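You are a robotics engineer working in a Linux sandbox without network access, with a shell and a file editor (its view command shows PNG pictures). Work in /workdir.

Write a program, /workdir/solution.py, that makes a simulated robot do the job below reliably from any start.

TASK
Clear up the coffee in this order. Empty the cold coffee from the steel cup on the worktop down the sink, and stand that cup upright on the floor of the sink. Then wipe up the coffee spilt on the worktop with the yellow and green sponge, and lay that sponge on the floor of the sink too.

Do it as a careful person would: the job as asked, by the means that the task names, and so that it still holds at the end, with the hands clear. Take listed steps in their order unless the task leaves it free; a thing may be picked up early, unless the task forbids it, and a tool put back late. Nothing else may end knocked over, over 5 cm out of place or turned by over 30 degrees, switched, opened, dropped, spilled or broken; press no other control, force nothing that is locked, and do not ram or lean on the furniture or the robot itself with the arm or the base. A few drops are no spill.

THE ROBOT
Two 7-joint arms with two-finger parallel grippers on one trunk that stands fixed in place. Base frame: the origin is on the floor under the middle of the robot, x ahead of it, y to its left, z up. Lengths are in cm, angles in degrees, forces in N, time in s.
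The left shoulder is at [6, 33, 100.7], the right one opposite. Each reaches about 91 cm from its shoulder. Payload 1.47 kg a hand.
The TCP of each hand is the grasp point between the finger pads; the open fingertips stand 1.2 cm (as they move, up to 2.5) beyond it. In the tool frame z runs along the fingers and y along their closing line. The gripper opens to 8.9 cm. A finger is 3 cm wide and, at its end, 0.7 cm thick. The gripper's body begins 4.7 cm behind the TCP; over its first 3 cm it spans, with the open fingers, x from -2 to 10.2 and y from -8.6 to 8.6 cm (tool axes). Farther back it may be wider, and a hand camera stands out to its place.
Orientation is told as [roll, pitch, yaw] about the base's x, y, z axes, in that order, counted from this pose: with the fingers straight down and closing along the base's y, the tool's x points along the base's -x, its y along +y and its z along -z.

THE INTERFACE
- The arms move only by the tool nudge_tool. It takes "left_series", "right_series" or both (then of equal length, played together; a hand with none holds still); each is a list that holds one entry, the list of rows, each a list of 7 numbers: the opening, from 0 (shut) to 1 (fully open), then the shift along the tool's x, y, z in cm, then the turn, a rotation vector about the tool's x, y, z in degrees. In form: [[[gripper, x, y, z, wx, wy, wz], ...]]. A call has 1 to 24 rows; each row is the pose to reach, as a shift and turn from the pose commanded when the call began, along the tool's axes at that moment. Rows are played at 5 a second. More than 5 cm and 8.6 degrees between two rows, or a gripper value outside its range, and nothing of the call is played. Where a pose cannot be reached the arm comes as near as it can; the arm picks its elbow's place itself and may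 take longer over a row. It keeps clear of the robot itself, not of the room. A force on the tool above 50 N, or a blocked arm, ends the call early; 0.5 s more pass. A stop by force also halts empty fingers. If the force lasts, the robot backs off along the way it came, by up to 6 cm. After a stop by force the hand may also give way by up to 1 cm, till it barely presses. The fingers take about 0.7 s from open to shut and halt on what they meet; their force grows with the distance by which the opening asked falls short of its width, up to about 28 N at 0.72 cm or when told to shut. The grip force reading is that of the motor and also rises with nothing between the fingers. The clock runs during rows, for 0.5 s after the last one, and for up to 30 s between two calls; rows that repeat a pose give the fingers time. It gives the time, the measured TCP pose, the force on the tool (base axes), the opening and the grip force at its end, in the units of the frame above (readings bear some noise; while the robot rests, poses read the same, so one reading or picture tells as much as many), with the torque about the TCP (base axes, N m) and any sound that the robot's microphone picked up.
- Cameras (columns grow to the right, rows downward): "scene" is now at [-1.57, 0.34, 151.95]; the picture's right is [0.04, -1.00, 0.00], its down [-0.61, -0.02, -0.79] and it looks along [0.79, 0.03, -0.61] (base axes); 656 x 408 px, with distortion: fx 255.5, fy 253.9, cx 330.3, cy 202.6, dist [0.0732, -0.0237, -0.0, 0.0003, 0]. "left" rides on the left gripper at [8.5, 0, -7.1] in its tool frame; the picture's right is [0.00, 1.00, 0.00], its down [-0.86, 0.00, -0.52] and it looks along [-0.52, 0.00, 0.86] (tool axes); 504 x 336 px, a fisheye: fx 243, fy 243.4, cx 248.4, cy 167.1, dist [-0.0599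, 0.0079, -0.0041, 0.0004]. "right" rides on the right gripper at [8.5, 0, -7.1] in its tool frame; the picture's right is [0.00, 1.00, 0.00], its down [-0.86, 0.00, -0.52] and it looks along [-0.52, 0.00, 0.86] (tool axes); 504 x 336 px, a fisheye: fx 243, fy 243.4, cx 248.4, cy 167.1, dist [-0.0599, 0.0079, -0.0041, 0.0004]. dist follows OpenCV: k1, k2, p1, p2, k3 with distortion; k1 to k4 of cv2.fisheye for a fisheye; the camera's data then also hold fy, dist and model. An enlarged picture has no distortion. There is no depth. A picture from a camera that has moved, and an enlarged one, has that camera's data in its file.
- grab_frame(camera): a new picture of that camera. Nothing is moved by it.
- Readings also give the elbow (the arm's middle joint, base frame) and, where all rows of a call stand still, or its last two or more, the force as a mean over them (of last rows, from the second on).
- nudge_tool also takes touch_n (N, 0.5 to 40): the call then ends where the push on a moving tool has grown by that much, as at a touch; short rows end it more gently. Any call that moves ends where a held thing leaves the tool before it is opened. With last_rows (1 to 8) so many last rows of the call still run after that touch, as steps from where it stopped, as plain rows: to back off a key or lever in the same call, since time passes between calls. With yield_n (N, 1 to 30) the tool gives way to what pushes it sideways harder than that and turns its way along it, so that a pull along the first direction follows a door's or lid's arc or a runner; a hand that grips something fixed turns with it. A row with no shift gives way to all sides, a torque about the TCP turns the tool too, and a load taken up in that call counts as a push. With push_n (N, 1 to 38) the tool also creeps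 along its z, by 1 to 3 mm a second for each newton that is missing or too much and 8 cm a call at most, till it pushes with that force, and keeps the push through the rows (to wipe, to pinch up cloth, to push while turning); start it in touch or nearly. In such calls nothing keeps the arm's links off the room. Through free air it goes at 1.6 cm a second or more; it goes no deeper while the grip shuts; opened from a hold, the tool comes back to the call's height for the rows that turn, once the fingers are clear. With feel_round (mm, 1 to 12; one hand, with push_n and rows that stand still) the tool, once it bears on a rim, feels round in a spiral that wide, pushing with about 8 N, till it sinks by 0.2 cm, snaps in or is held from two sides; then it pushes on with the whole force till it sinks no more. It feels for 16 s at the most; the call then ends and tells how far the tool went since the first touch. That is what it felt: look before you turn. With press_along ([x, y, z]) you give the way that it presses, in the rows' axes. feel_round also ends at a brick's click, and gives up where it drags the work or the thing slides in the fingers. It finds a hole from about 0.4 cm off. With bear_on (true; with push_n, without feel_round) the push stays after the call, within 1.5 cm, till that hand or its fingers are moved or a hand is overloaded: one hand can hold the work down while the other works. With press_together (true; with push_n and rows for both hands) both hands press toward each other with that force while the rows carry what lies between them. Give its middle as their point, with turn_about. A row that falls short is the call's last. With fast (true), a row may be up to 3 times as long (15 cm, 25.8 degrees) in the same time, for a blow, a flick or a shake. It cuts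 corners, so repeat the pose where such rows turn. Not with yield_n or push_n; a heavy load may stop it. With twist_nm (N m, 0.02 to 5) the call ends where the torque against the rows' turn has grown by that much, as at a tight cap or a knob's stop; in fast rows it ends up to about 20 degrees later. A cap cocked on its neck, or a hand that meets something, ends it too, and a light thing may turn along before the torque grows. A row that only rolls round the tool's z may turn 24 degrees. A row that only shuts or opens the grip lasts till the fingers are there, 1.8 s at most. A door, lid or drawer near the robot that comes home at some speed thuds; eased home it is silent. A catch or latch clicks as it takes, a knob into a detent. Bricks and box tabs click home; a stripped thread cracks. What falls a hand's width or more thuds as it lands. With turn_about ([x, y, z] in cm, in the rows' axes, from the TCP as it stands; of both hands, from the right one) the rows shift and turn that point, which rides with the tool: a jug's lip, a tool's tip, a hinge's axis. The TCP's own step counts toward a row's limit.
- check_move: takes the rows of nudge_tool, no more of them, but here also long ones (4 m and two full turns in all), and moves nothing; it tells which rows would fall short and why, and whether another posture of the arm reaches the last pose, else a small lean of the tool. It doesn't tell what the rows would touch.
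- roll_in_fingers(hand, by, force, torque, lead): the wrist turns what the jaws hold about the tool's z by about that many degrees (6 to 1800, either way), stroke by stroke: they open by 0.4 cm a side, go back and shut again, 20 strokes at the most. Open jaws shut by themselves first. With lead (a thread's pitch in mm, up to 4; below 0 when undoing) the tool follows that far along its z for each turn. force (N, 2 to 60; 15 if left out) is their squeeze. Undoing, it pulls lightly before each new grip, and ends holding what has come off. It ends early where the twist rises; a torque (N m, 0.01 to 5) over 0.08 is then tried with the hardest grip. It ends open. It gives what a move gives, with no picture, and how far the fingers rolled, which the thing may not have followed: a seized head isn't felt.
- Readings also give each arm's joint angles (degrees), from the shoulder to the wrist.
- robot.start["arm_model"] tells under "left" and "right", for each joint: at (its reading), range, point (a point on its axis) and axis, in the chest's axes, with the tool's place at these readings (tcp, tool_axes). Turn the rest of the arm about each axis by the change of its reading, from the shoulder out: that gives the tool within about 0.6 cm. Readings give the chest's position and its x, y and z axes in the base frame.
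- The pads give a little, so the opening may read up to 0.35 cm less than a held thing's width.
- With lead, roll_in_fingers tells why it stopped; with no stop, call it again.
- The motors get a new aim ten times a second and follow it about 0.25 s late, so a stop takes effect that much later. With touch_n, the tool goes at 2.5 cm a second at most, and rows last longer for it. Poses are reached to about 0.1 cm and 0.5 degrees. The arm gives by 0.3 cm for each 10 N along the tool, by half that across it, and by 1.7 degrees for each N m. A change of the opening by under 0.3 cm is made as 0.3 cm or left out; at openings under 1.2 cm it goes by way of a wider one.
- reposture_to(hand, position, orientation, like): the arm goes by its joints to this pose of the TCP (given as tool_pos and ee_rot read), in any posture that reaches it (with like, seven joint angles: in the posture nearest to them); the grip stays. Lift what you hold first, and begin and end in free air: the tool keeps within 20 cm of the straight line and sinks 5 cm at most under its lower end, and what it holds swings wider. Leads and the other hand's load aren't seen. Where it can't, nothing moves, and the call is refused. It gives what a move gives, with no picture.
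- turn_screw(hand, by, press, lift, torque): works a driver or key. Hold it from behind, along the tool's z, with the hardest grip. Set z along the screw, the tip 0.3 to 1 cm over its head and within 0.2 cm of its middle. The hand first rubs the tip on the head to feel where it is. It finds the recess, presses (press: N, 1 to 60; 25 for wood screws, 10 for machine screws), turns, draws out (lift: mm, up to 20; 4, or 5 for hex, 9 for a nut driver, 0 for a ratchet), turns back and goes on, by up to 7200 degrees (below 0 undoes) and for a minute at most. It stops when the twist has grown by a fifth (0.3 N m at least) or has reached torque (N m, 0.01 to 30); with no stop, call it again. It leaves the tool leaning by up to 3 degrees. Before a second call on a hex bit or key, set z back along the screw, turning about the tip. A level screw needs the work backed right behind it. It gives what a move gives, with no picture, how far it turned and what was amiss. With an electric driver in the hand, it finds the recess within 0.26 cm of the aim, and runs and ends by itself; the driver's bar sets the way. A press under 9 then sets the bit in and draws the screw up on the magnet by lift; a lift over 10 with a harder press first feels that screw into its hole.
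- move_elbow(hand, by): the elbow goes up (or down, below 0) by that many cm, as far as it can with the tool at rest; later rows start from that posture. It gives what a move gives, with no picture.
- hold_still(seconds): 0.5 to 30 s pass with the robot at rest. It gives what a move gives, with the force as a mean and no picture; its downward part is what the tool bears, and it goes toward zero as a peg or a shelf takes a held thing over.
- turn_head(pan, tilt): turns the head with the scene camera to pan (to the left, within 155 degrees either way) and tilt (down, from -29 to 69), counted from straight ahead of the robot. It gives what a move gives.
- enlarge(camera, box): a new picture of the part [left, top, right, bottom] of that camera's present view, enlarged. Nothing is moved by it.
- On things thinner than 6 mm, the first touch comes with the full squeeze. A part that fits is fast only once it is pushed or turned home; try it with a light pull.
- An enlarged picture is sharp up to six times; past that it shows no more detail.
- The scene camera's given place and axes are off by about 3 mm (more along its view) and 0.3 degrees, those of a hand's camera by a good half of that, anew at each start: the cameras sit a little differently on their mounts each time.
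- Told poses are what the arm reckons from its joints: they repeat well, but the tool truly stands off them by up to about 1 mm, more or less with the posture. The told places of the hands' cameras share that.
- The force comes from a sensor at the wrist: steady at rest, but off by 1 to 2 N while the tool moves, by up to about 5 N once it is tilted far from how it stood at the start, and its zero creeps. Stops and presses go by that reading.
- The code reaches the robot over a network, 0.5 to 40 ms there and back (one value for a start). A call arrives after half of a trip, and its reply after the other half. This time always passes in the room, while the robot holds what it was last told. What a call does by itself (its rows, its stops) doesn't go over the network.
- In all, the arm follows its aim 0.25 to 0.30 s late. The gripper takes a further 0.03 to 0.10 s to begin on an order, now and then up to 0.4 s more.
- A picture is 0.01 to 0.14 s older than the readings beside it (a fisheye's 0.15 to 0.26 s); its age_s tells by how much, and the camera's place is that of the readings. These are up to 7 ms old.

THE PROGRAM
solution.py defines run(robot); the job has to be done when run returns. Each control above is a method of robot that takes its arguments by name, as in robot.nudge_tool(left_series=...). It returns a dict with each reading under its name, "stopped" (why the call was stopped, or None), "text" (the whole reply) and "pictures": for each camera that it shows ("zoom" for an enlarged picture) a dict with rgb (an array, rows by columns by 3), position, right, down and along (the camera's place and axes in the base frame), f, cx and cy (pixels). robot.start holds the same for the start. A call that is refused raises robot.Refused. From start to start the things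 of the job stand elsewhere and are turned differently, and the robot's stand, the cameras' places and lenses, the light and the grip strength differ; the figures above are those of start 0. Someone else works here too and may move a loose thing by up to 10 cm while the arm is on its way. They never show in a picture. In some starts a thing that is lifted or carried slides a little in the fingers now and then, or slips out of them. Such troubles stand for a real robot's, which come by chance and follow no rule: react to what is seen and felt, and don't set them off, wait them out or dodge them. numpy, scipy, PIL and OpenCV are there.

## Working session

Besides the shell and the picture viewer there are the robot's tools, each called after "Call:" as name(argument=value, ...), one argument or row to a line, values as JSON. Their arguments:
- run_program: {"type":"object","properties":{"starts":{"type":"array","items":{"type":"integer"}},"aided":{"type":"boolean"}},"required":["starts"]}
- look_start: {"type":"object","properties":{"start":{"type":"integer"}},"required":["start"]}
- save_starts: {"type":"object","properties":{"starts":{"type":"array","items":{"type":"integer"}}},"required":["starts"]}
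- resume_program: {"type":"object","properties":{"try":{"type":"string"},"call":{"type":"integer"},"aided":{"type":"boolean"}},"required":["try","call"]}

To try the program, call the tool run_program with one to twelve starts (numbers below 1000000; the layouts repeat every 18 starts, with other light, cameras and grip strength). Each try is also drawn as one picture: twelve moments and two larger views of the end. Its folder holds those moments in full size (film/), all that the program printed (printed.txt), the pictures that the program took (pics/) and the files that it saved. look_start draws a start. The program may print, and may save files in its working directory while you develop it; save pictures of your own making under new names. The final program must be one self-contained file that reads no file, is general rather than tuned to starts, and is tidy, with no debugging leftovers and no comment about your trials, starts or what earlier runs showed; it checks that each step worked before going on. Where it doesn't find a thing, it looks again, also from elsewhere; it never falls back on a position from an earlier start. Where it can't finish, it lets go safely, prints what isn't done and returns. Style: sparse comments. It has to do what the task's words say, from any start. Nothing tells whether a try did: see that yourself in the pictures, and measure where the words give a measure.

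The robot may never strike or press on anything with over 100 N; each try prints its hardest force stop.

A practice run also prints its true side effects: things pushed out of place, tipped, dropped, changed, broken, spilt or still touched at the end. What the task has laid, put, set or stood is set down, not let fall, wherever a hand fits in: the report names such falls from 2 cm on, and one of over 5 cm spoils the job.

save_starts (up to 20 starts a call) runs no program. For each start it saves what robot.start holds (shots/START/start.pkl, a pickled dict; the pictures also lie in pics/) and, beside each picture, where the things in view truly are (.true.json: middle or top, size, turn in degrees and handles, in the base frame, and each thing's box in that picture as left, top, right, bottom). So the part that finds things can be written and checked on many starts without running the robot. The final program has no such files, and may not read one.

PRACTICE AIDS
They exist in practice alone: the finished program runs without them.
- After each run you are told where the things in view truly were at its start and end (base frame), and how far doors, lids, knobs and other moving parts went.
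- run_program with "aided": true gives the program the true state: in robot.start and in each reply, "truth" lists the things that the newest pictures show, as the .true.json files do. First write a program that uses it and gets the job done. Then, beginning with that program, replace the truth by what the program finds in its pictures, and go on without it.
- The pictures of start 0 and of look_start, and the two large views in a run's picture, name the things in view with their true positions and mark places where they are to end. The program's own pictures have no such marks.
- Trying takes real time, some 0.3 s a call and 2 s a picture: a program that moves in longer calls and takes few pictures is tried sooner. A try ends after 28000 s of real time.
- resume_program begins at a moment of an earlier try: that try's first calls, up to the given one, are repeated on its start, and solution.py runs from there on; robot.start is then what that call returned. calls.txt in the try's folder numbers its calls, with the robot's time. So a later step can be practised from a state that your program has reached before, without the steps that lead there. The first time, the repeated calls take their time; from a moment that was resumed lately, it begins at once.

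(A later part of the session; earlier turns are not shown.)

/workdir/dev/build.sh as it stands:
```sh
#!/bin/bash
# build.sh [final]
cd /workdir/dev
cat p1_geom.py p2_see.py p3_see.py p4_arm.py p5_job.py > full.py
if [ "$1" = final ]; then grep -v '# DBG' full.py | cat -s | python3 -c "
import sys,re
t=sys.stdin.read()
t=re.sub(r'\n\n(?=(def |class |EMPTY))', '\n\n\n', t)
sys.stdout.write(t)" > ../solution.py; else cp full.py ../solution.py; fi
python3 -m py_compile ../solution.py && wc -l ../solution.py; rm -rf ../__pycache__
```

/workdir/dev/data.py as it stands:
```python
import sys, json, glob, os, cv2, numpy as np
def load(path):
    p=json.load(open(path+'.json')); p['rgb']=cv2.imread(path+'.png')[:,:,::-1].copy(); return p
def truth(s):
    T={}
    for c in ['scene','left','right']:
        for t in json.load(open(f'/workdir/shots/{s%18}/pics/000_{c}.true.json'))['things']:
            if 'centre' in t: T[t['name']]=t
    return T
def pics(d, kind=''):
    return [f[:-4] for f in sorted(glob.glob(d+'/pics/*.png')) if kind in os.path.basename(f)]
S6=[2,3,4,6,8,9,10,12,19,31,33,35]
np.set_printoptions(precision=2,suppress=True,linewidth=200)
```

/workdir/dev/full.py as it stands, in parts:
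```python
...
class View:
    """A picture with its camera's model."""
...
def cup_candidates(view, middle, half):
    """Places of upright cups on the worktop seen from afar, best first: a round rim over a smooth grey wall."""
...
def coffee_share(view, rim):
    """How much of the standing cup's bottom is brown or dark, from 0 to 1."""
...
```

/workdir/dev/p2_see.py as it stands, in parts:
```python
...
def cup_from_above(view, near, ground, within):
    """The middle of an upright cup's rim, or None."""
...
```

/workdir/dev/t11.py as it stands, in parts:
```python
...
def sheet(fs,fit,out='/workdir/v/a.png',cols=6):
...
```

Call:
run_program(
  starts=[122,123,124,125,126,127,128,129,130],
)

```text
start 122: the program ran to its end; ended at 155 s after 103 calls; force stops 0; side effects: steel cup tipped; steel cup was dropped, not set down; spare sponge was laid on the spill, not wiped over it; picture: runs/016_start122/film.png
truly, at the start (base frame, cm): steel cup middle [66.5, -16.5, 91.8], turned 15.0 degrees; kitchen sink middle [66.5, 23.5, 78.5], turned -90.0 degrees; kitchen sink top [62.0, 23.5, 70.2], turned -90.0 degrees; sponge middle [62.0, -55.4, 89.6]; green rag middle [51.0, -20.1, 88.1], its own corners [[44.5, -14.1, 88.1], [47.8, -28.4, 88.1], [57.5, -26.1, 88.1], [54.1, -11.9, 88.1]], 100% lying open
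truly, at the end (base frame, cm): steel cup middle [69.9, -0.5, 73.4], turned 166.0 degrees; kitchen sink middle [66.5, 23.5, 78.5], turned -90.0 degrees; kitchen sink top [62.0, 23.5, 70.2], turned -90.0 degrees; sponge middle [62.0, -55.4, 89.6]; pink rimmed food box middle [59.0, 64.3, 96.9], turned -90.0 degrees; mint dish cloth middle [60.2, 65.8, 97.9], its own corners [[52.9, 69.2, 101.5], [54.0, 61.0, 93.2], [64.4, 61.7, 101.7], [66.0, 68.8, 101.0]], 71% lying open; steel rice bowl middle [56.5, 75.5, 95.4], turned -90.0 degrees; drinking flask cap middle [69.5, 72.8, 109.4], turned -90.0 degrees; steel cup middle [55.0, 86.5, 96.5], turned -90.0 degrees
truly, parts that move: tap spout turns from -35 (shut) to 70 (open) degrees: 0 at the start, 0 to 0 on the way, 0 at the end; tap lever turns from 0 (shut) to 55 (open) degrees: 0 at the start, 0 to 0 on the way, 0 at the end; dish soap pump slides from 0 (shut) to 12 (open) mm: -0 at the start, -0 to -0 on the way, -0 at the end
Trying again: the cup slipped out of the fingers.
Trying again: the cup was not found within reach.
Trying again: the cup was not found within reach.
Trying again: the cup was not found within reach.
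Trying again: the cup was not found within reach.
Stopped: the cup was not found within reach.
Not done: empty the cup down the sink, stand the cup in the sink, wipe up the spill, lay the sponge in the sink.

start 123: the program ran to its end; ended at 179 s after 76 calls; force stops 0; side effects: none; picture: runs/016_start123/film.png
truly, at the start (base frame, cm): steel cup middle [64.4, -15.6, 91.8], turned -146.0 degrees; kitchen sink middle [66.5, 33.5, 78.5], turned -90.0 degrees; kitchen sink top [62.0, 33.5, 70.2], turned -90.0 degrees; sponge middle [53.3, -42.5, 89.6]; green rag middle [51.0, -10.1, 88.1], its own corners [[44.5, -4.1, 88.1], [47.8, -18.4, 88.1], [57.5, -16.1, 88.1], [54.1, -1.9, 88.1]], 100% lying open; tap spout middle [77.3, 21.8, 113.6], turned to 0.0 degrees (shut -35.0, open 70.0)
truly, at the end (base frame, cm): steel cup middle [62.3, 36.5, 74.0], turned 172.0 degrees; kitchen sink middle [66.5, 33.5, 78.5], turned -90.0 degrees; kitchen sink top [62.0, 33.5, 70.2], turned -90.0 degrees; sponge middle [61.9, 12.1, 71.8]; pink rimmed food box middle [59.0, 74.3, 96.9], turned -90.0 degrees; mint dish cloth middle [60.2, 75.8, 97.9], its own corners [[52.9, 79.2, 101.5], [54.0, 71.0, 93.2], [64.4, 71.7, 101.7], [66.0, 78.8, 101.0]], 71% lying open
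truly, parts that move: tap spout turns from -35 (shut) to 70 (open) degrees: 0 at the start, 0 to 0 on the way, 0 at the end; tap lever turns from 0 (shut) to 55 (open) degrees: 0 at the start, 0 to 0 on the way, 0 at the end; top kitchen drawer slides from 0 (shut) to 400 (open) mm: 0 at the start, 0 to 0 on the way, 0 at the end; dish soap pump slides from 0 (shut) to 12 (open) mm: -0 at the start, -0 to -0 on the way, -0 at the end; right sink cupboard door turns from 0 (shut) to 100 (open) degrees: 0 at the start, 0 to 0 on the way, 0 at the end; left sink cupboard door turns from 0 (shut) to 100 (open) degrees: 0 at the start, 0 to 0 on the way, 0 at the end
All done.

start 124: the program ran to its end; ended at 175 s after 76 calls; force stops 0; side effects: none; picture: runs/016_start124/film.png
truly, at the start (base frame, cm): steel cup middle [59.7, -16.4, 91.8], turned 95.0 degrees; kitchen sink middle [61.5, 33.5, 78.5], turned -90.0 degrees; kitchen sink top [57.0, 33.5, 70.2], turned -90.0 degrees; sponge middle [62.3, -34.3, 89.6]; green rag middle [46.0, -10.1, 88.1], its own corners [[39.5, -4.1, 88.1], [42.8, -18.4, 88.1], [52.5, -16.1, 88.1], [49.1, -1.9, 88.1]], 100% lying open; tap spout middle [72.3, 21.8, 113.6], turned to 0.0 degrees (shut -35.0, open 70.0)
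truly, at the end (base frame, cm): steel cup middle [56.5, 36.8, 74.0], turned 57.0 degrees; kitchen sink middle [61.5, 33.5, 78.5], turned -90.0 degrees; kitchen sink top [57.0, 33.5, 70.2], turned -90.0 degrees; sponge middle [54.5, 12.0, 71.8]; pink rimmed food box middle [54.0, 74.3, 96.9], turned -90.0 degrees; mint dish cloth middle [55.2, 75.8, 97.9], its own corners [[47.9, 79.2, 101.5], [49.0, 71.0, 93.2], [59.4, 71.7, 101.7], [61.0, 78.8, 101.0]], 71% lying open; steel rice bowl middle [51.5, 85.5, 95.4], turned -90.0 degrees; long spoon middle [69.6, 73.0, 103.6], turned -90.0 degrees
truly, parts that move: tap spout turns from -35 (shut) to 70 (open) degrees: 0 at the start, 0 to 0 on the way, 0 at the end; tap lever turns from 0 (shut) to 55 (open) degrees: 0 at the start, 0 to 0 on the way, 0 at the end; top kitchen drawer slides from 0 (shut) to 400 (open) mm: 0 at the start, 0 to 0 on the way, 0 at the end; dish soap pump slides from 0 (shut) to 12 (open) mm: -0 at the start, -0 to -0 on the way, -0 at the end; right sink cupboard door turns from 0 (shut) to 100 (open) degrees: 0 at the start, 0 to 0 on the way, 0 at the end; left sink cupboard door turns from 0 (shut) to 100 (open) degrees: 0 at the start, 0 to 0 on the way, 0 at the end
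All done.

start 125: the program ran to its end; ended at 175 s after 76 calls; force stops 0; side effects: none; picture: runs/016_start125/film.png
truly, at the start (base frame, cm): steel cup middle [61.9, -18.8, 91.8], turned -98.0 degrees; kitchen sink middle [61.5, 33.5, 78.5], turned -90.0 degrees; kitchen sink top [57.0, 33.5, 70.2], turned -90.0 degrees; sponge middle [47.7, -47.1, 89.6]; green rag middle [46.0, -10.1, 88.1], its own corners [[39.5, -4.1, 88.1], [42.8, -18.4, 88.1], [52.5, -16.1, 88.1], [49.1, -1.9, 88.1]], 100% lying open; tap spout middle [72.3, 21.8, 113.6], turned to 0.0 degrees (shut -35.0, open 70.0)
truly, at the end (base frame, cm): steel cup middle [57.2, 36.3, 74.0], turned -139.0 degrees; kitchen sink middle [61.5, 33.5, 78.5], turned -90.0 degrees; kitchen sink top [57.0, 33.5, 70.2], turned -90.0 degrees; sponge middle [55.3, 11.8, 71.8]; pink rimmed food box middle [54.0, 74.3, 96.9], turned -90.0 degrees; mint dish cloth middle [55.2, 75.8, 97.9], its own corners [[47.9, 79.2, 101.5], [49.0, 71.0, 93.2], [59.4, 71.7, 101.7], [61.0, 78.8, 101.0]], 71% lying open; steel rice bowl middle [51.5, 85.5, 95.4], turned -90.0 degrees; long spoon middle [69.6, 73.0, 103.6], turned -90.0 degrees
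truly, parts that move: tap spout turns from -35 (shut) to 70 (open) degrees: 0 at the start, 0 to 0 on the way, 0 at the end; tap lever turns from 0 (shut) to 55 (open) degrees: 0 at the start, 0 to 0 on the way, 0 at the end; top kitchen drawer slides from 0 (shut) to 400 (open) mm: 0 at the start, 0 to 0 on the way, 0 at the end; dish soap pump slides from 0 (shut) to 12 (open) mm: -0 at the start, -0 to -0 on the way, -0 at the end; right sink cupboard door turns from 0 (shut) to 100 (open) degrees: 0 at the start, 0 to 0 on the way, 0 at the end; left sink cupboard door turns from 0 (shut) to 100 (open) degrees: 0 at the start, 0 to 0 on the way, 0 at the end
All done.

start 126: the program ran to its end; ended at 178 s after 77 calls; force stops 0; side effects: none; picture: runs/016_start126/film.png
truly, at the start (base frame, cm): steel cup middle [63.5, -22.1, 91.8], turned 107.0 degrees; kitchen sink middle [66.5, 28.5, 78.5], turned -90.0 degrees; kitchen sink top [62.0, 28.5, 70.2], turned -90.0 degrees; sponge middle [57.0, -51.6, 89.6]; green rag middle [51.0, -15.1, 88.1], its own corners [[44.5, -9.1, 88.1], [47.8, -23.4, 88.1], [57.5, -21.1, 88.1], [54.1, -6.9, 88.1]], 100% lying open; tap spout middle [77.3, 16.8, 113.6], turned to 0.0 degrees (shut -35.0, open 70.0)
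truly, at the end (base frame, cm): steel cup middle [60.3, 32.3, 74.0], turned 72.0 degrees; kitchen sink middle [66.5, 28.5, 78.5], turned -90.0 degrees; kitchen sink top [62.0, 28.5, 70.2], turned -90.0 degrees; sponge middle [58.8, 7.3, 71.8]; pink rimmed food box middle [59.0, 69.3, 96.9], turned -90.0 degrees; mint dish cloth middle [60.2, 70.8, 97.9], its own corners [[52.9, 74.2, 101.5], [54.0, 66.0, 93.2], [64.4, 66.7, 101.7], [66.0, 73.8, 101.0]], 71% lying open; steel rice bowl middle [56.5, 80.5, 95.4], turned -90.0 degrees
truly, parts that move: tap spout turns from -35 (shut) to 70 (open) degrees: 0 at the start, 0 to 0 on the way, 0 at the end; tap lever turns from 0 (shut) to 55 (open) degrees: 0 at the start, 0 to 0 on the way, 0 at the end; top kitchen drawer slides from 0 (shut) to 400 (open) mm: 0 at the start, 0 to 0 on the way, 0 at the end; dish soap pump slides from 0 (shut) to 12 (open) mm: -0 at the start, -0 to -0 on the way, -0 at the end; right sink cupboard door turns from 0 (shut) to 100 (open) degrees: 0 at the start, 0 to 0 on the way, 0 at the end; left sink cupboard door turns from 0 (shut) to 100 (open) degrees: 0 at the start, 0 to 0 on the way, 0 at the end
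All done.

start 127: the program ran to its end; ended at 311 s after 142 calls; force stops 0; side effects: none; picture: runs/016_start127/film.png
truly, at the start (base frame, cm): steel cup middle [68.8, -14.2, 91.8], turned 113.0 degrees; kitchen sink middle [66.5, 28.5, 78.5], turned -90.0 degrees; kitchen sink top [62.0, 28.5, 70.2], turned -90.0 degrees; sponge middle [59.4, -52.5, 89.6]; green rag middle [51.0, -15.1, 88.1], its own corners [[44.5, -9.1, 88.1], [47.8, -23.4, 88.1], [57.5, -21.1, 88.1], [54.1, -6.9, 88.1]], 100% lying open; tap spout middle [77.3, 16.8, 113.6], turned to 0.0 degrees (shut -35.0, open 70.0)
truly, at the end (base frame, cm): steel cup middle [61.1, 31.3, 74.0], turned 80.0 degrees; kitchen sink middle [66.5, 28.5, 78.5], turned -90.0 degrees; kitchen sink top [62.0, 28.5, 70.2], turned -90.0 degrees; sponge middle [59.3, 6.4, 71.8]; pink rimmed food box middle [59.0, 69.3, 96.9], turned -90.0 degrees; mint dish cloth middle [60.2, 70.8, 97.9], its own corners [[52.9, 74.2, 101.5], [54.0, 66.0, 93.2], [64.4, 66.7, 101.7], [66.0, 73.8, 101.0]], 71% lying open; steel rice bowl middle [56.5, 80.5, 95.4], turned -90.0 degrees
truly, parts that move: tap spout turns from -35 (shut) to 70 (open) degrees: 0 at the start, 0 to 0 on the way, 0 at the end; tap lever turns from 0 (shut) to 55 (open) degrees: 0 at the start, 0 to 0 on the way, 0 at the end; top kitchen drawer slides from 0 (shut) to 400 (open) mm: 0 at the start, 0 to 0 on the way, 0 at the end; dish soap pump slides from 0 (shut) to 12 (open) mm: -0 at the start, -0 to -0 on the way, -0 at the end; right sink cupboard door turns from 0 (shut) to 100 (open) degrees: 0 at the start, 0 to 0 on the way, 0 at the end; left sink cupboard door turns from 0 (shut) to 100 (open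) degrees: 0 at the start, 0 to 0 on the way, 0 at the end
Trying again: coffee stays in the cup.
Trying again: coffee stays in the cup.
All done.

start 128: the program ran to its end; ended at 201 s after 92 calls; force stops 0; side effects: none; picture: runs/016_start128/film.png
truly, at the start (base frame, cm): steel cup middle [87.1, -11.9, 91.8], turned 139.0 degrees; kitchen sink middle [66.5, 23.5, 78.5], turned -90.0 degrees; kitchen sink top [62.0, 23.5, 70.2], turned -90.0 degrees; sponge middle [64.7, -50.6, 89.6]; green rag middle [51.0, -20.1, 88.1], its own corners [[44.5, -14.1, 88.1], [47.8, -28.4, 88.1], [57.5, -26.1, 88.1], [54.1, -11.9, 88.1]], 100% lying open; tap spout middle [77.3, 11.8, 113.6], turned to 0.0 degrees (shut -35.0, open 70.0)
truly, at the end (base frame, cm): steel cup middle [62.0, 26.9, 74.0], turned 80.0 degrees; kitchen sink middle [66.5, 23.5, 78.5], turned -90.0 degrees; kitchen sink top [62.0, 23.5, 70.2], turned -90.0 degrees; sponge middle [60.4, 1.8, 71.8]; pink rimmed food box middle [59.0, 64.3, 96.9], turned -90.0 degrees; mint dish cloth middle [60.2, 65.8, 97.9], its own corners [[52.9, 69.2, 101.5], [54.0, 61.0, 93.2], [64.4, 61.7, 101.7], [66.0, 68.8, 101.0]], 71% lying open; steel rice bowl middle [56.5, 75.5, 95.4], turned -90.0 degrees; drinking flask cap middle [69.5, 72.8, 109.4], turned -90.0 degrees; steel cup middle [55.0, 86.5, 96.5], turned -90.0 degrees
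truly, parts that move: tap spout turns from -35 (shut) to 70 (open) degrees: 0 at the start, 0 to 0 on the way, 0 at the end; tap lever turns from 0 (shut) to 55 (open) degrees: 0 at the start, 0 to 0 on the way, 0 at the end; top kitchen drawer slides from 0 (shut) to 400 (open) mm: 0 at the start, 0 to 0 on the way, 0 at the end; dish soap pump slides from 0 (shut) to 12 (open) mm: -0 at the start, -0 to -0 on the way, -0 at the end; right sink cupboard door turns from 0 (shut) to 100 (open) degrees: 0 at the start, 0 to 0 on the way, 0 at the end; left sink cupboard door turns from 0 (shut) to 100 (open) degrees: 0 at the start, 0 to 0 on the way, 0 at the end
All done.

start 129: the program ran to its end; ended at 197 s after 91 calls; force stops 0; side effects: none; picture: runs/016_start129/film.png
truly, at the start (base frame, cm): steel cup middle [71.1, -19.0, 91.8], turned 40.0 degrees; kitchen sink middle [71.5, 28.5, 78.5], turned -90.0 degrees; kitchen sink top [67.0, 28.5, 70.2], turned -90.0 degrees; sponge middle [66.9, -53.3, 89.6]; green rag middle [56.0, -15.1, 88.1], its own corners [[49.5, -9.1, 88.1], [52.8, -23.4, 88.1], [62.5, -21.1, 88.1], [59.1, -6.9, 88.1]], 100% lying open
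truly, at the end (base frame, cm): steel cup middle [66.5, 32.2, 74.0], turned -11.0 degrees; kitchen sink middle [71.5, 28.5, 78.5], turned -90.0 degrees; kitchen sink top [67.0, 28.5, 70.2], turned -90.0 degrees; sponge middle [66.6, 7.6, 71.8]; pink rimmed food box middle [64.0, 69.3, 96.9], turned -90.0 degrees; mint dish cloth middle [65.2, 70.8, 97.9], its own corners [[57.9, 74.2, 101.5], [59.0, 66.0, 93.2], [69.4, 66.7, 101.7], [71.0, 73.8, 101.0]], 71% lying open
truly, parts that move: tap lever turns from 0 (shut) to 55 (open) degrees: 0 at the start, 0 to 0 on the way, 0 at the end; tap spout turns from -35 (shut) to 70 (open) degrees: 0 at the start, 0 to 0 on the way, 0 at the end; top kitchen drawer slides from 0 (shut) to 400 (open) mm: 0 at the start, 0 to 0 on the way, 0 at the end; dish soap pump slides from 0 (shut) to 12 (open) mm: -0 at the start, -0 to -0 on the way, -0 at the end; right sink cupboard door turns from 0 (shut) to 100 (open) degrees: 0 at the start, 0 to 0 on the way, 0 at the end; left sink cupboard door turns from 0 (shut) to 100 (open) degrees: 0 at the start, 0 to 0 on the way, 0 at the end
All done.

start 130: the program ran to its end; ended at 195 s after 92 calls; force stops 0; side effects: none; picture: runs/016_start130/film.png
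truly, at the start (base frame, cm): steel cup middle [63.8, -8.2, 91.8], turned 136.0 degrees; kitchen sink middle [66.5, 33.5, 78.5], turned -90.0 degrees; kitchen sink top [62.0, 33.5, 70.2], turned -90.0 degrees; sponge middle [67.4, -50.6, 89.6]; green rag middle [51.0, -10.1, 88.1], its own corners [[44.5, -4.1, 88.1], [47.8, -18.4, 88.1], [57.5, -16.1, 88.1], [54.1, -1.9, 88.1]], 100% lying open; tap spout middle [77.3, 21.8, 113.6], turned to 0.0 degrees (shut -35.0, open 70.0)
truly, at the end (base frame, cm): steel cup middle [61.1, 36.2, 74.0], turned 80.0 degrees; kitchen sink middle [66.5, 33.5, 78.5], turned -90.0 degrees; kitchen sink top [62.0, 33.5, 70.2], turned -90.0 degrees; sponge middle [60.6, 11.5, 71.8]; pink rimmed food box middle [59.0, 74.3, 96.9], turned -90.0 degrees; mint dish cloth middle [60.2, 75.8, 97.9], its own corners [[52.9, 79.2, 101.5], [54.0, 71.0, 93.2], [64.4, 71.7, 101.7], [66.0, 78.8, 101.0]], 71% lying open
truly, parts that move: tap spout turns from -35 (shut) to 70 (open) degrees: 0 at the start, 0 to 0 on the way, 0 at the end; tap lever turns from 0 (shut) to 55 (open) degrees: 0 at the start, 0 to 0 on the way, 0 at the end; top kitchen drawer slides from 0 (shut) to 400 (open) mm: 0 at the start, 0 to 0 on the way, 0 at the end; dish soap pump slides from 0 (shut) to 12 (open) mm: -0 at the start, -0 to -0 on the way, -0 at the end; right sink cupboard door turns from 0 (shut) to 100 (open) degrees: 0 at the start, 0 to 0 on the way, 0 at the end; left sink cupboard door turns from 0 (shut) to 100 (open) degrees: 0 at the start, 0 to 0 on the way, 0 at the end
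Trying again: the cup touched something on the way.
All done.
```

```bash
cd /workdir/runs; head -34 016_start122/calls.txt; ls 016_start122/pics | grep png | head -30 | tr '\n' ' '; ls 016_start122/film; echo; ls 016_start127/pics | grep left.png | tr '\n' ' '; sed -n 1,60p ../dev/t11.py
```

```text
1 3.4 s reposture_to
2 6.7 s reposture_to
3 7.9 s turn_head
4 7.9 s grab_frame
5 8.3 s enlarge
6 10.9 s reposture_to
7 13.9 s nudge_tool
8 13.9 s grab_frame
9 15.4 s nudge_tool
10 15.4 s grab_frame
11 18.4 s nudge_tool
12 18.5 s grab_frame
13 21.1 s nudge_tool
14 22.3 s nudge_tool
15 26.7 s nudge_tool
16 28.1 s nudge_tool
17 30.2 s nudge_tool
18 32.9 s reposture_to
19 32.9 s enlarge
20 35.7 s reposture_to
21 37.6 s nudge_tool
22 37.7 s grab_frame
23 39.5 s nudge_tool
24 42.2 s reposture_to
25 43.7 s reposture_to
26 45.4 s nudge_tool
27 45.4 s grab_frame
28 47.1 s reposture_to
29 48.6 s nudge_tool
30 48.7 s grab_frame
31 50.1 s reposture_to
32 51.9 s nudge_tool
33 51.9 s grab_frame
34 54.1 s nudge_tool
000_left.png 000_right.png 000_scene.png 005_scene.png 006_zoom.png 010_left.png 012_left.png 014_left.png 024_zoom.png 027_left.png 034_right.png 037_right.png 041_right.png 044_zoom.png 048_left.png 054_right.png 058_right.png 061_right.png 065_zoom.png 069_left.png 075_right.png 079_right.png 082_right.png 086_zoom.png 090_left.png 096_right.png 099_right.png 103_right.png 106_zoom.png 110_left.png 00_0s.png
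01_8s.png
02_21s.png
03_40s.png
04_52s.png
05_65s.png
06_77s.png
07_91s.png
08_103s.png
09_123s.png
10_140s.png
11_155s.png

000_left.png 010_left.png 012_left.png 014_left.png 029_left.png 035_left.png 043_left.png 051_left.png 053_left.png 055_left.png 058_left.png 073_left.png 078_left.png 085_left.png 093_left.png 095_left.png 097_left.png 099_left.png 113_left.png 118_left.png 125_left.png from full import *
import full
from data import *
def toolpose(v):
    y=v.axes[0]; a=np.array([-0.52,0,0.86]); a/=np.linalg.norm(a); d=np.array([-a[2],0,a[0]])
    R=v.axes.T@np.array([[0,1,0],d,a]); return v.position-R@[8.5,0,-7.1],R
def held(d):
    out=[]
    for f in pics(d,'_left'):
        v=View(load(f)); p,R=toolpose(v)
        if R[2,2]>-0.3: out.append(f); out.append(pics(d,'_left')[pics(d,'_left').index(f)+1])
    return out
def sheet(fs,fit,out='/workdir/v/a.png',cols=6):
    ims=[]
    for f in fs:
        v=View(load(f)); pose=toolpose(v); g,sc=fit(v,pose)
        im=np.ascontiguousarray((255*(v.rgb/255)**0.6).astype(np.uint8)[:,:,::-1]); x,y,z,tl=g; tl=np.radians(tl); arc=np.radians(np.arange(0,360,10))[:,None]
        mouth,ahead=np.sin(tl)*X-np.cos(tl)*Z,np.cos(tl)*X+np.sin(tl)*Z
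        for dp,r in ((0,3.62),(7.2,2.6)):
            for p in v.project(pose[0]+(x*X+y*Y+z*Z-dp*mouth+r*(np.cos(arc)*ahead+np.sin(arc)*Y))@pose[1].T): cv2.circle(im,tuple(p.round().astype(int)),1,(0,0,255),-1)
        im=np.ascontiguousarray(im[110:,120:380]); cv2.putText(im,f.split('start')[1][:2]+f' {x:.1f} {y:.1f} {z:.1f} {np.degrees(tl):.0f} s{sc:.2f}',(3,14),0,0.5,(0,255,255),2); ims.append(im)
    while len(ims)%cols: ims.append(ims[0]*0)
    cv2.imwrite(out,np.vstack([np.hstack(ims[i:i+cols]) for i in range(0,len(ims),cols)]))
def current(v,pose):
    got=[]; full.dbg=lambda *a: got.append(a); upright_lean(v,pose); return got[0][1],got[0][2]
if __name__=='__main__':
    sheet([f for d in sorted(glob.glob('/workdir/runs/011_*')) for f in held(d)][:24],current)
```

View /workdir/runs/016_start122/film.png

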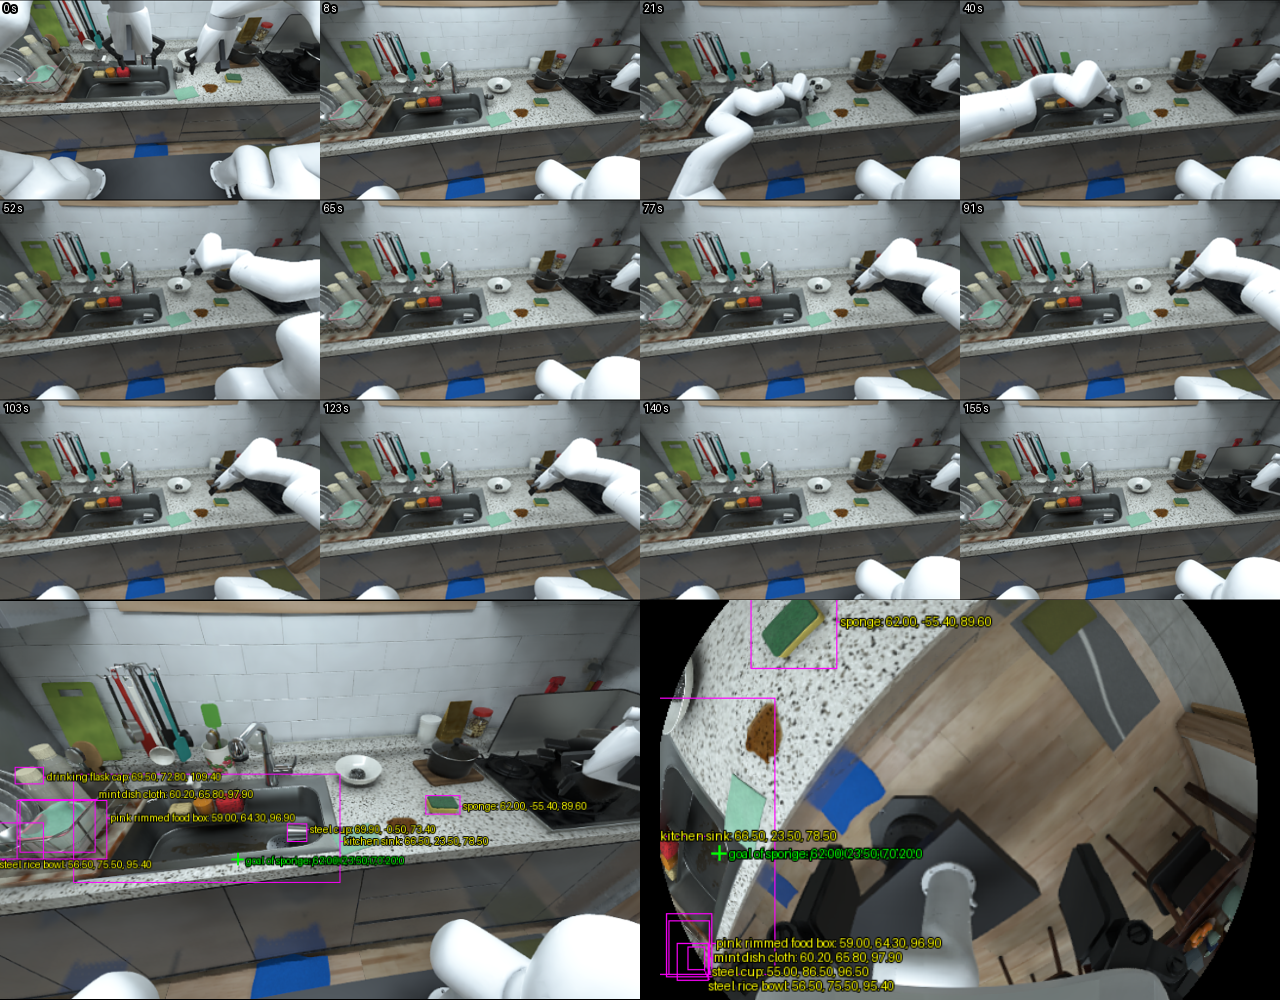

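```bash
cd /workdir/dev; python3 - <<'EOF'
from data import *
import full as S
d='/workdir/runs/016_start122/'
ims=[cv2.resize(cv2.imread(d+p),(504,336)) for p in ('pics/014_left.png','pics/024_zoom.png','pics/027_left.png','pics/034_right.png','film/03_40s.png','pics/044_zoom.png')]
cv2.imwrite('v/a.png',np.vstack([np.hstack(ims[:3]),np.hstack(ims[3:])]))
for n in ('014_left','027_left'): print(n,load(d+'pics/'+n)['position'])
print(S.cup_candidates(S.View(load(d+'pics/024_zoom')),np.array([67.5,-29.5,88]),(27,25)))
EOF
ls /workdir/runs/016_start122/pics | head -40 | tr '\n' ' '
```

```text
014_left [69.96, -19.58, 103.88]
027_left [66.27, -4.45, 115.46]
[array([67.65, -5.45, 95.5 ])]
000_left.json 000_left.png 000_right.json 000_right.png 000_scene.json 000_scene.png 005_scene.json 005_scene.png 006_zoom.json 006_zoom.png 010_left.json 010_left.png 012_left.json 012_left.png 014_left.json 014_left.png 024_zoom.json 024_zoom.png 027_left.json 027_left.png 034_right.json 034_right.png 037_right.json 037_right.png 041_right.json 041_right.png 044_zoom.json 044_zoom.png 048_left.json 048_left.png 054_right.json 054_right.png 058_right.json 058_right.png 061_right.json 061_right.png 065_zoom.json 065_zoom.png 069_left.json 069_left.png 
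```

View /workdir/dev/v/a.png

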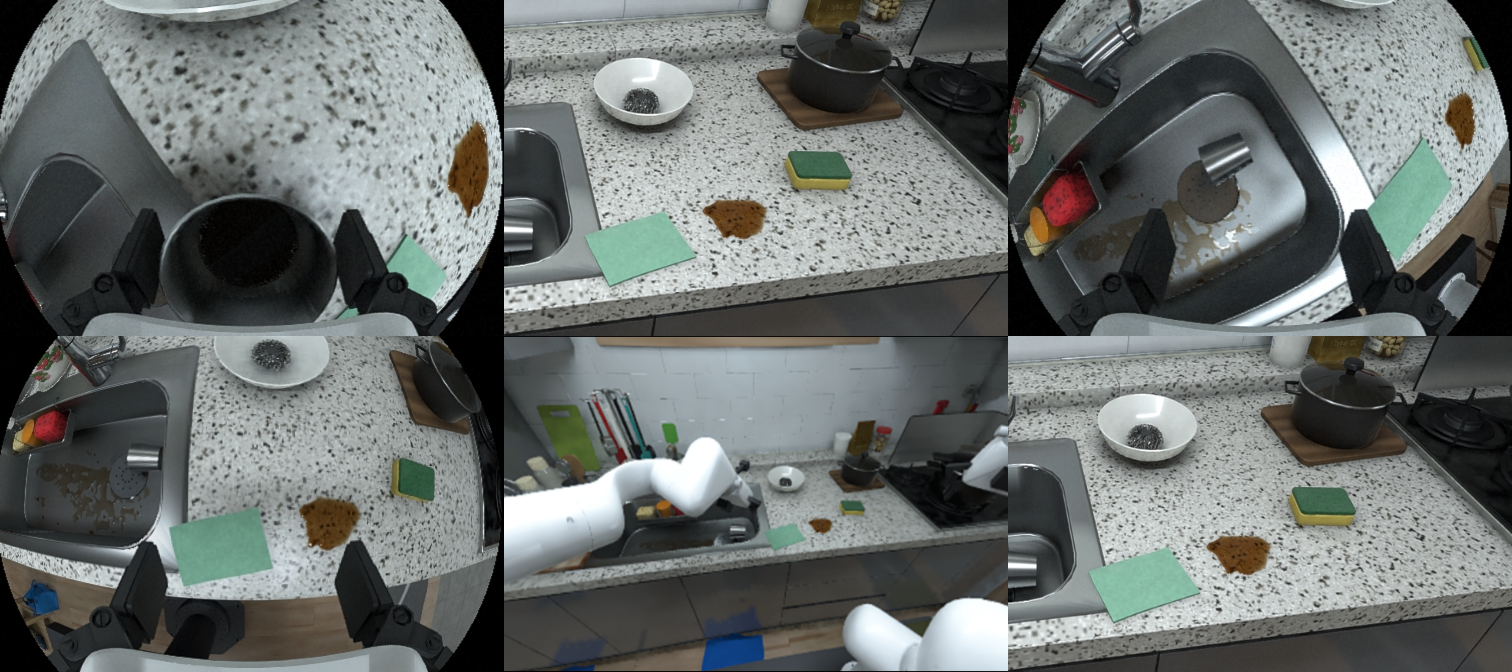

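```bash
cd /workdir; cp solution.py dev/final_a.py; grep -A40 INJECT runs/013_start14/log.txt | cut -c1-140 | sed -E 's/\[[-0-9 ]+\] F/F/'; cat > solution.py <<'EOF'
def run(robot):
    print(robot.start["text"][:900])
EOF
```

```text
INJECT C
151.9 r 1  [59.7  2.1 94. ] F [-0.1  0.7 -0.3] o 4.06 0.0  
RETRY the sponge slipped out of the fingers
153.1 r 1  [59.7  2.1 94. ] F [-0.1  0.6 -0.3] o 8.85 0.0  
153.9 r 1  [59.6  2.1 95. ] F [-0.1  0.5 -0.1] o 8.85 0.1  
155.8 r 6  [ 47.2   2.  110. ] F [ 0.1  0.7 -0.1] o 8.85 0.1  
159.0 r swing [ 29. -59. 120.] F [-0.1  0.7 -0.2] o 8.85 0.0  
162.3 r swing [ 47.2   2.  110. ] F [ 0.   0.7 -0.1] o 8.85 0.2  
164.9 r 6  [59.6  2.3 94.1] F [-0.3  0.5 -0.3] o 8.85 0.0  
166.3 r 3  [59.   2.5 84.7] F [ 0.1  0.8 -0.4] o 8.85 0.0  
  seen 0 [59.1  2.6 70.2 29.1]
168.1 r 2  [59.2  2.6 78.2] F [-0.2  0.5 -0.2] o 8.85 0.0  
  seen 1 [59.3  2.7 70.2 29.7]
170.8 r 10 {'touch_n': 4} [59.2  2.6 73.2] F [-0.2  0.7 -0.3] o 8.85 0.1  
  seen 2 [59.4  2.7 70.2 29.6]
172.0 r 1  [59.4  2.7 73.6] F [-0.3  0.5  3.5] o 4.21 8.5  
173.0 r 2  [59.3  2.7 75.2] F [ 0.   0.9 -0.7] o 4.17 7.4  
175.3 r 7  [59.3  2.7 89. ] F [ 0.   0.7 -0.5] o 4.17 8.2  
176.3 r 2  [59.7  2.1 94. ] F [ 0.1  1.  -0.6] o 4.17 8.1  
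180.5 r 18 {'touch_n': 6} [59.7  2.1 85.1] F [ 0.   0.6 -0.5] o 4.17 7.7  
184.6 r 18 {'touch_n': 6} [59.7  2.  76.3] F [ 0.   0.7 -0.3] o 4.17 7.5  
187.4 r 19 {'touch_n': 3} [59.8  2.1 73.9] F [-0.4  0.7  0.9] o 4.17 8.6 STOP stopped in row 11 (right hand): the for
188.6 r 1  [59.7  2.1 73.8] F [0.1 0.7 0. ] o 8.89 0.1  
190.6 r 7  [59.7  2.  90.9] F [-0.1  0.9 -0.3] o 8.89 0.0  
191.6 r 2  [59.6  2.  95.1] F [-0.1  1.  -0.5] o 8.89 0.0  
193.4 r 6  [ 47.2   2.1 109.9] F [-0.2  0.9 -0.6] o 8.89 0.1  
196.0 r swing [ 29. -59. 120.] F [-0.1  0.8 -0.4] o 8.89 0.1  
```

Call:
resume_program(
  try="016_start122",
  call=15,
)

```text
start 122: the program ran to its end; ended at 27 s after 0 calls; force stops 0; side effects: steel cup tipped; steel cup was dropped, not set down; spare sponge was laid on the spill, not wiped over it; picture: runs/017_start122/film.png
truly, at the start (base frame, cm): steel cup middle [66.5, -16.5, 91.8], turned 15.0 degrees; kitchen sink middle [66.5, 23.5, 78.5], turned -90.0 degrees; kitchen sink top [62.0, 23.5, 70.2], turned -90.0 degrees; sponge middle [62.0, -55.4, 89.6]; green rag middle [51.0, -20.1, 88.1], its own corners [[44.5, -14.1, 88.1], [47.8, -28.4, 88.1], [57.5, -26.1, 88.1], [54.1, -11.9, 88.1]], 100% lying open
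truly, at the end (base frame, cm): steel cup middle [65.2, -2.2, 74.9], turned -17.0 degrees; kitchen sink middle [66.5, 23.5, 78.5], turned -90.0 degrees; kitchen sink top [62.0, 23.5, 70.2], turned -90.0 degrees; sponge middle [62.0, -55.4, 89.6]; green rag middle [51.0, -20.1, 88.1], its own corners [[44.5, -14.1, 88.1], [47.8, -28.4, 88.1], [57.5, -26.1, 88.1], [54.1, -11.9, 88.1]], 100% lying open; tap lever middle [86.5, -1.0, 96.0], turned to 0.0 degrees (shut 0.0, open 55.0); scourer bowl middle [85.1, -28.8, 91.2], turned -90.0 degrees; steel scourer middle [85.1, -28.8, 90.1], turned -90.0 degrees; tap spout middle [77.3, 11.8, 113.6], turned to 0.0 degrees (shut -35.0, open 70.0); red crochet scrubber middle [77.5, 25.0, 85.8]
truly, parts that move: tap spout turns from -35 (shut) to 70 (open) degrees: 0 at the start, 0 to 0 on the way, 0 at the end; tap lever turns from 0 (shut) to 55 (open) degrees: 0 at the start, 0 to 0 on the way, 0 at the end
clock: 26.7
left_tool_pos: [63.81, -8.62, 95.55]
left_ee_rot: [0.1, 30.3, 142.9]
left_force: [0.3, 0.2, -0.5]
left_ft_torque: [-0.04, 0.02, 0.0]
left_opening: 0.2
left_grip_force: 3.3
left_joint angles: [33.1, 29.1, 3.0, 91.5, -0.9, 29.2, -1.1]
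left_elbow: [21.62, 22.5, 123.79]
right_tool_pos: [28.97, -58.97, 119.97]
right_ee_rot: [0.1, 9.9, 135.1]
right_force: [0.0, -0.1, -0.2]
right_ft_torque: [0.02, 0.01, 0.0]
right_opening: 8.87
right_grip_force: 0.1
right_joint angles: [-48.5, -28.2, -0.3, 107.5, 0.4, 90.9, -3.8]
right_elbow: [-0.12, -26.11, 128.99]
left joints allow a turn about the tool's z of: [200.0, -210.0]
chest position: [0.01, -0.01, 100.71]
chest axes: [[1.0, 0.0, 0.0], [0.0, 1.0, -0.0001], [0.0, 0.0001, 1.0]]
head pan, tilt: [-7.9, 40.1]
heard: thud
stopped in row 7 (left hand): the held thing left the tool; the commanded pose is now the measured one
```

```bash
cd /workdir; cp dev/final_a.py solution.py; cd dev; ./build.sh >/dev/null; cp final_a.py ../solution.py; python3 - <<'EOF'
from t11 import *
d='/workdir/runs/016_start127/pics/'
sheet([d+n+'_left' for n in ('029','035','073','078','113','118')],current,out='/workdir/dev/v/a.png')
a=cv2.imread('/workdir/dev/v/a.png')
b=np.hstack([cv2.resize(cv2.imread(d+n+'_left.png'),(520,347)) for n in ('043','085','125')])
cv2.imwrite('/workdir/dev/v/a.png',np.vstack([a,b]))
for n in ('043','085','125'):
    v=View(load(d+n+'_left')); rim=cup_from_above(v,np.array([61.3,31.4,0]),70.2,8); print(n,rim,coffee_share(v,rim))
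EOF
```

```text
043 [61.79 30.69 77.7 ] 0.09299191374663072
085 [60.67 30.93 77.7 ] 0.06334231805929919
125 [61.15 31.25 77.7 ] 0.07412398921832884
```

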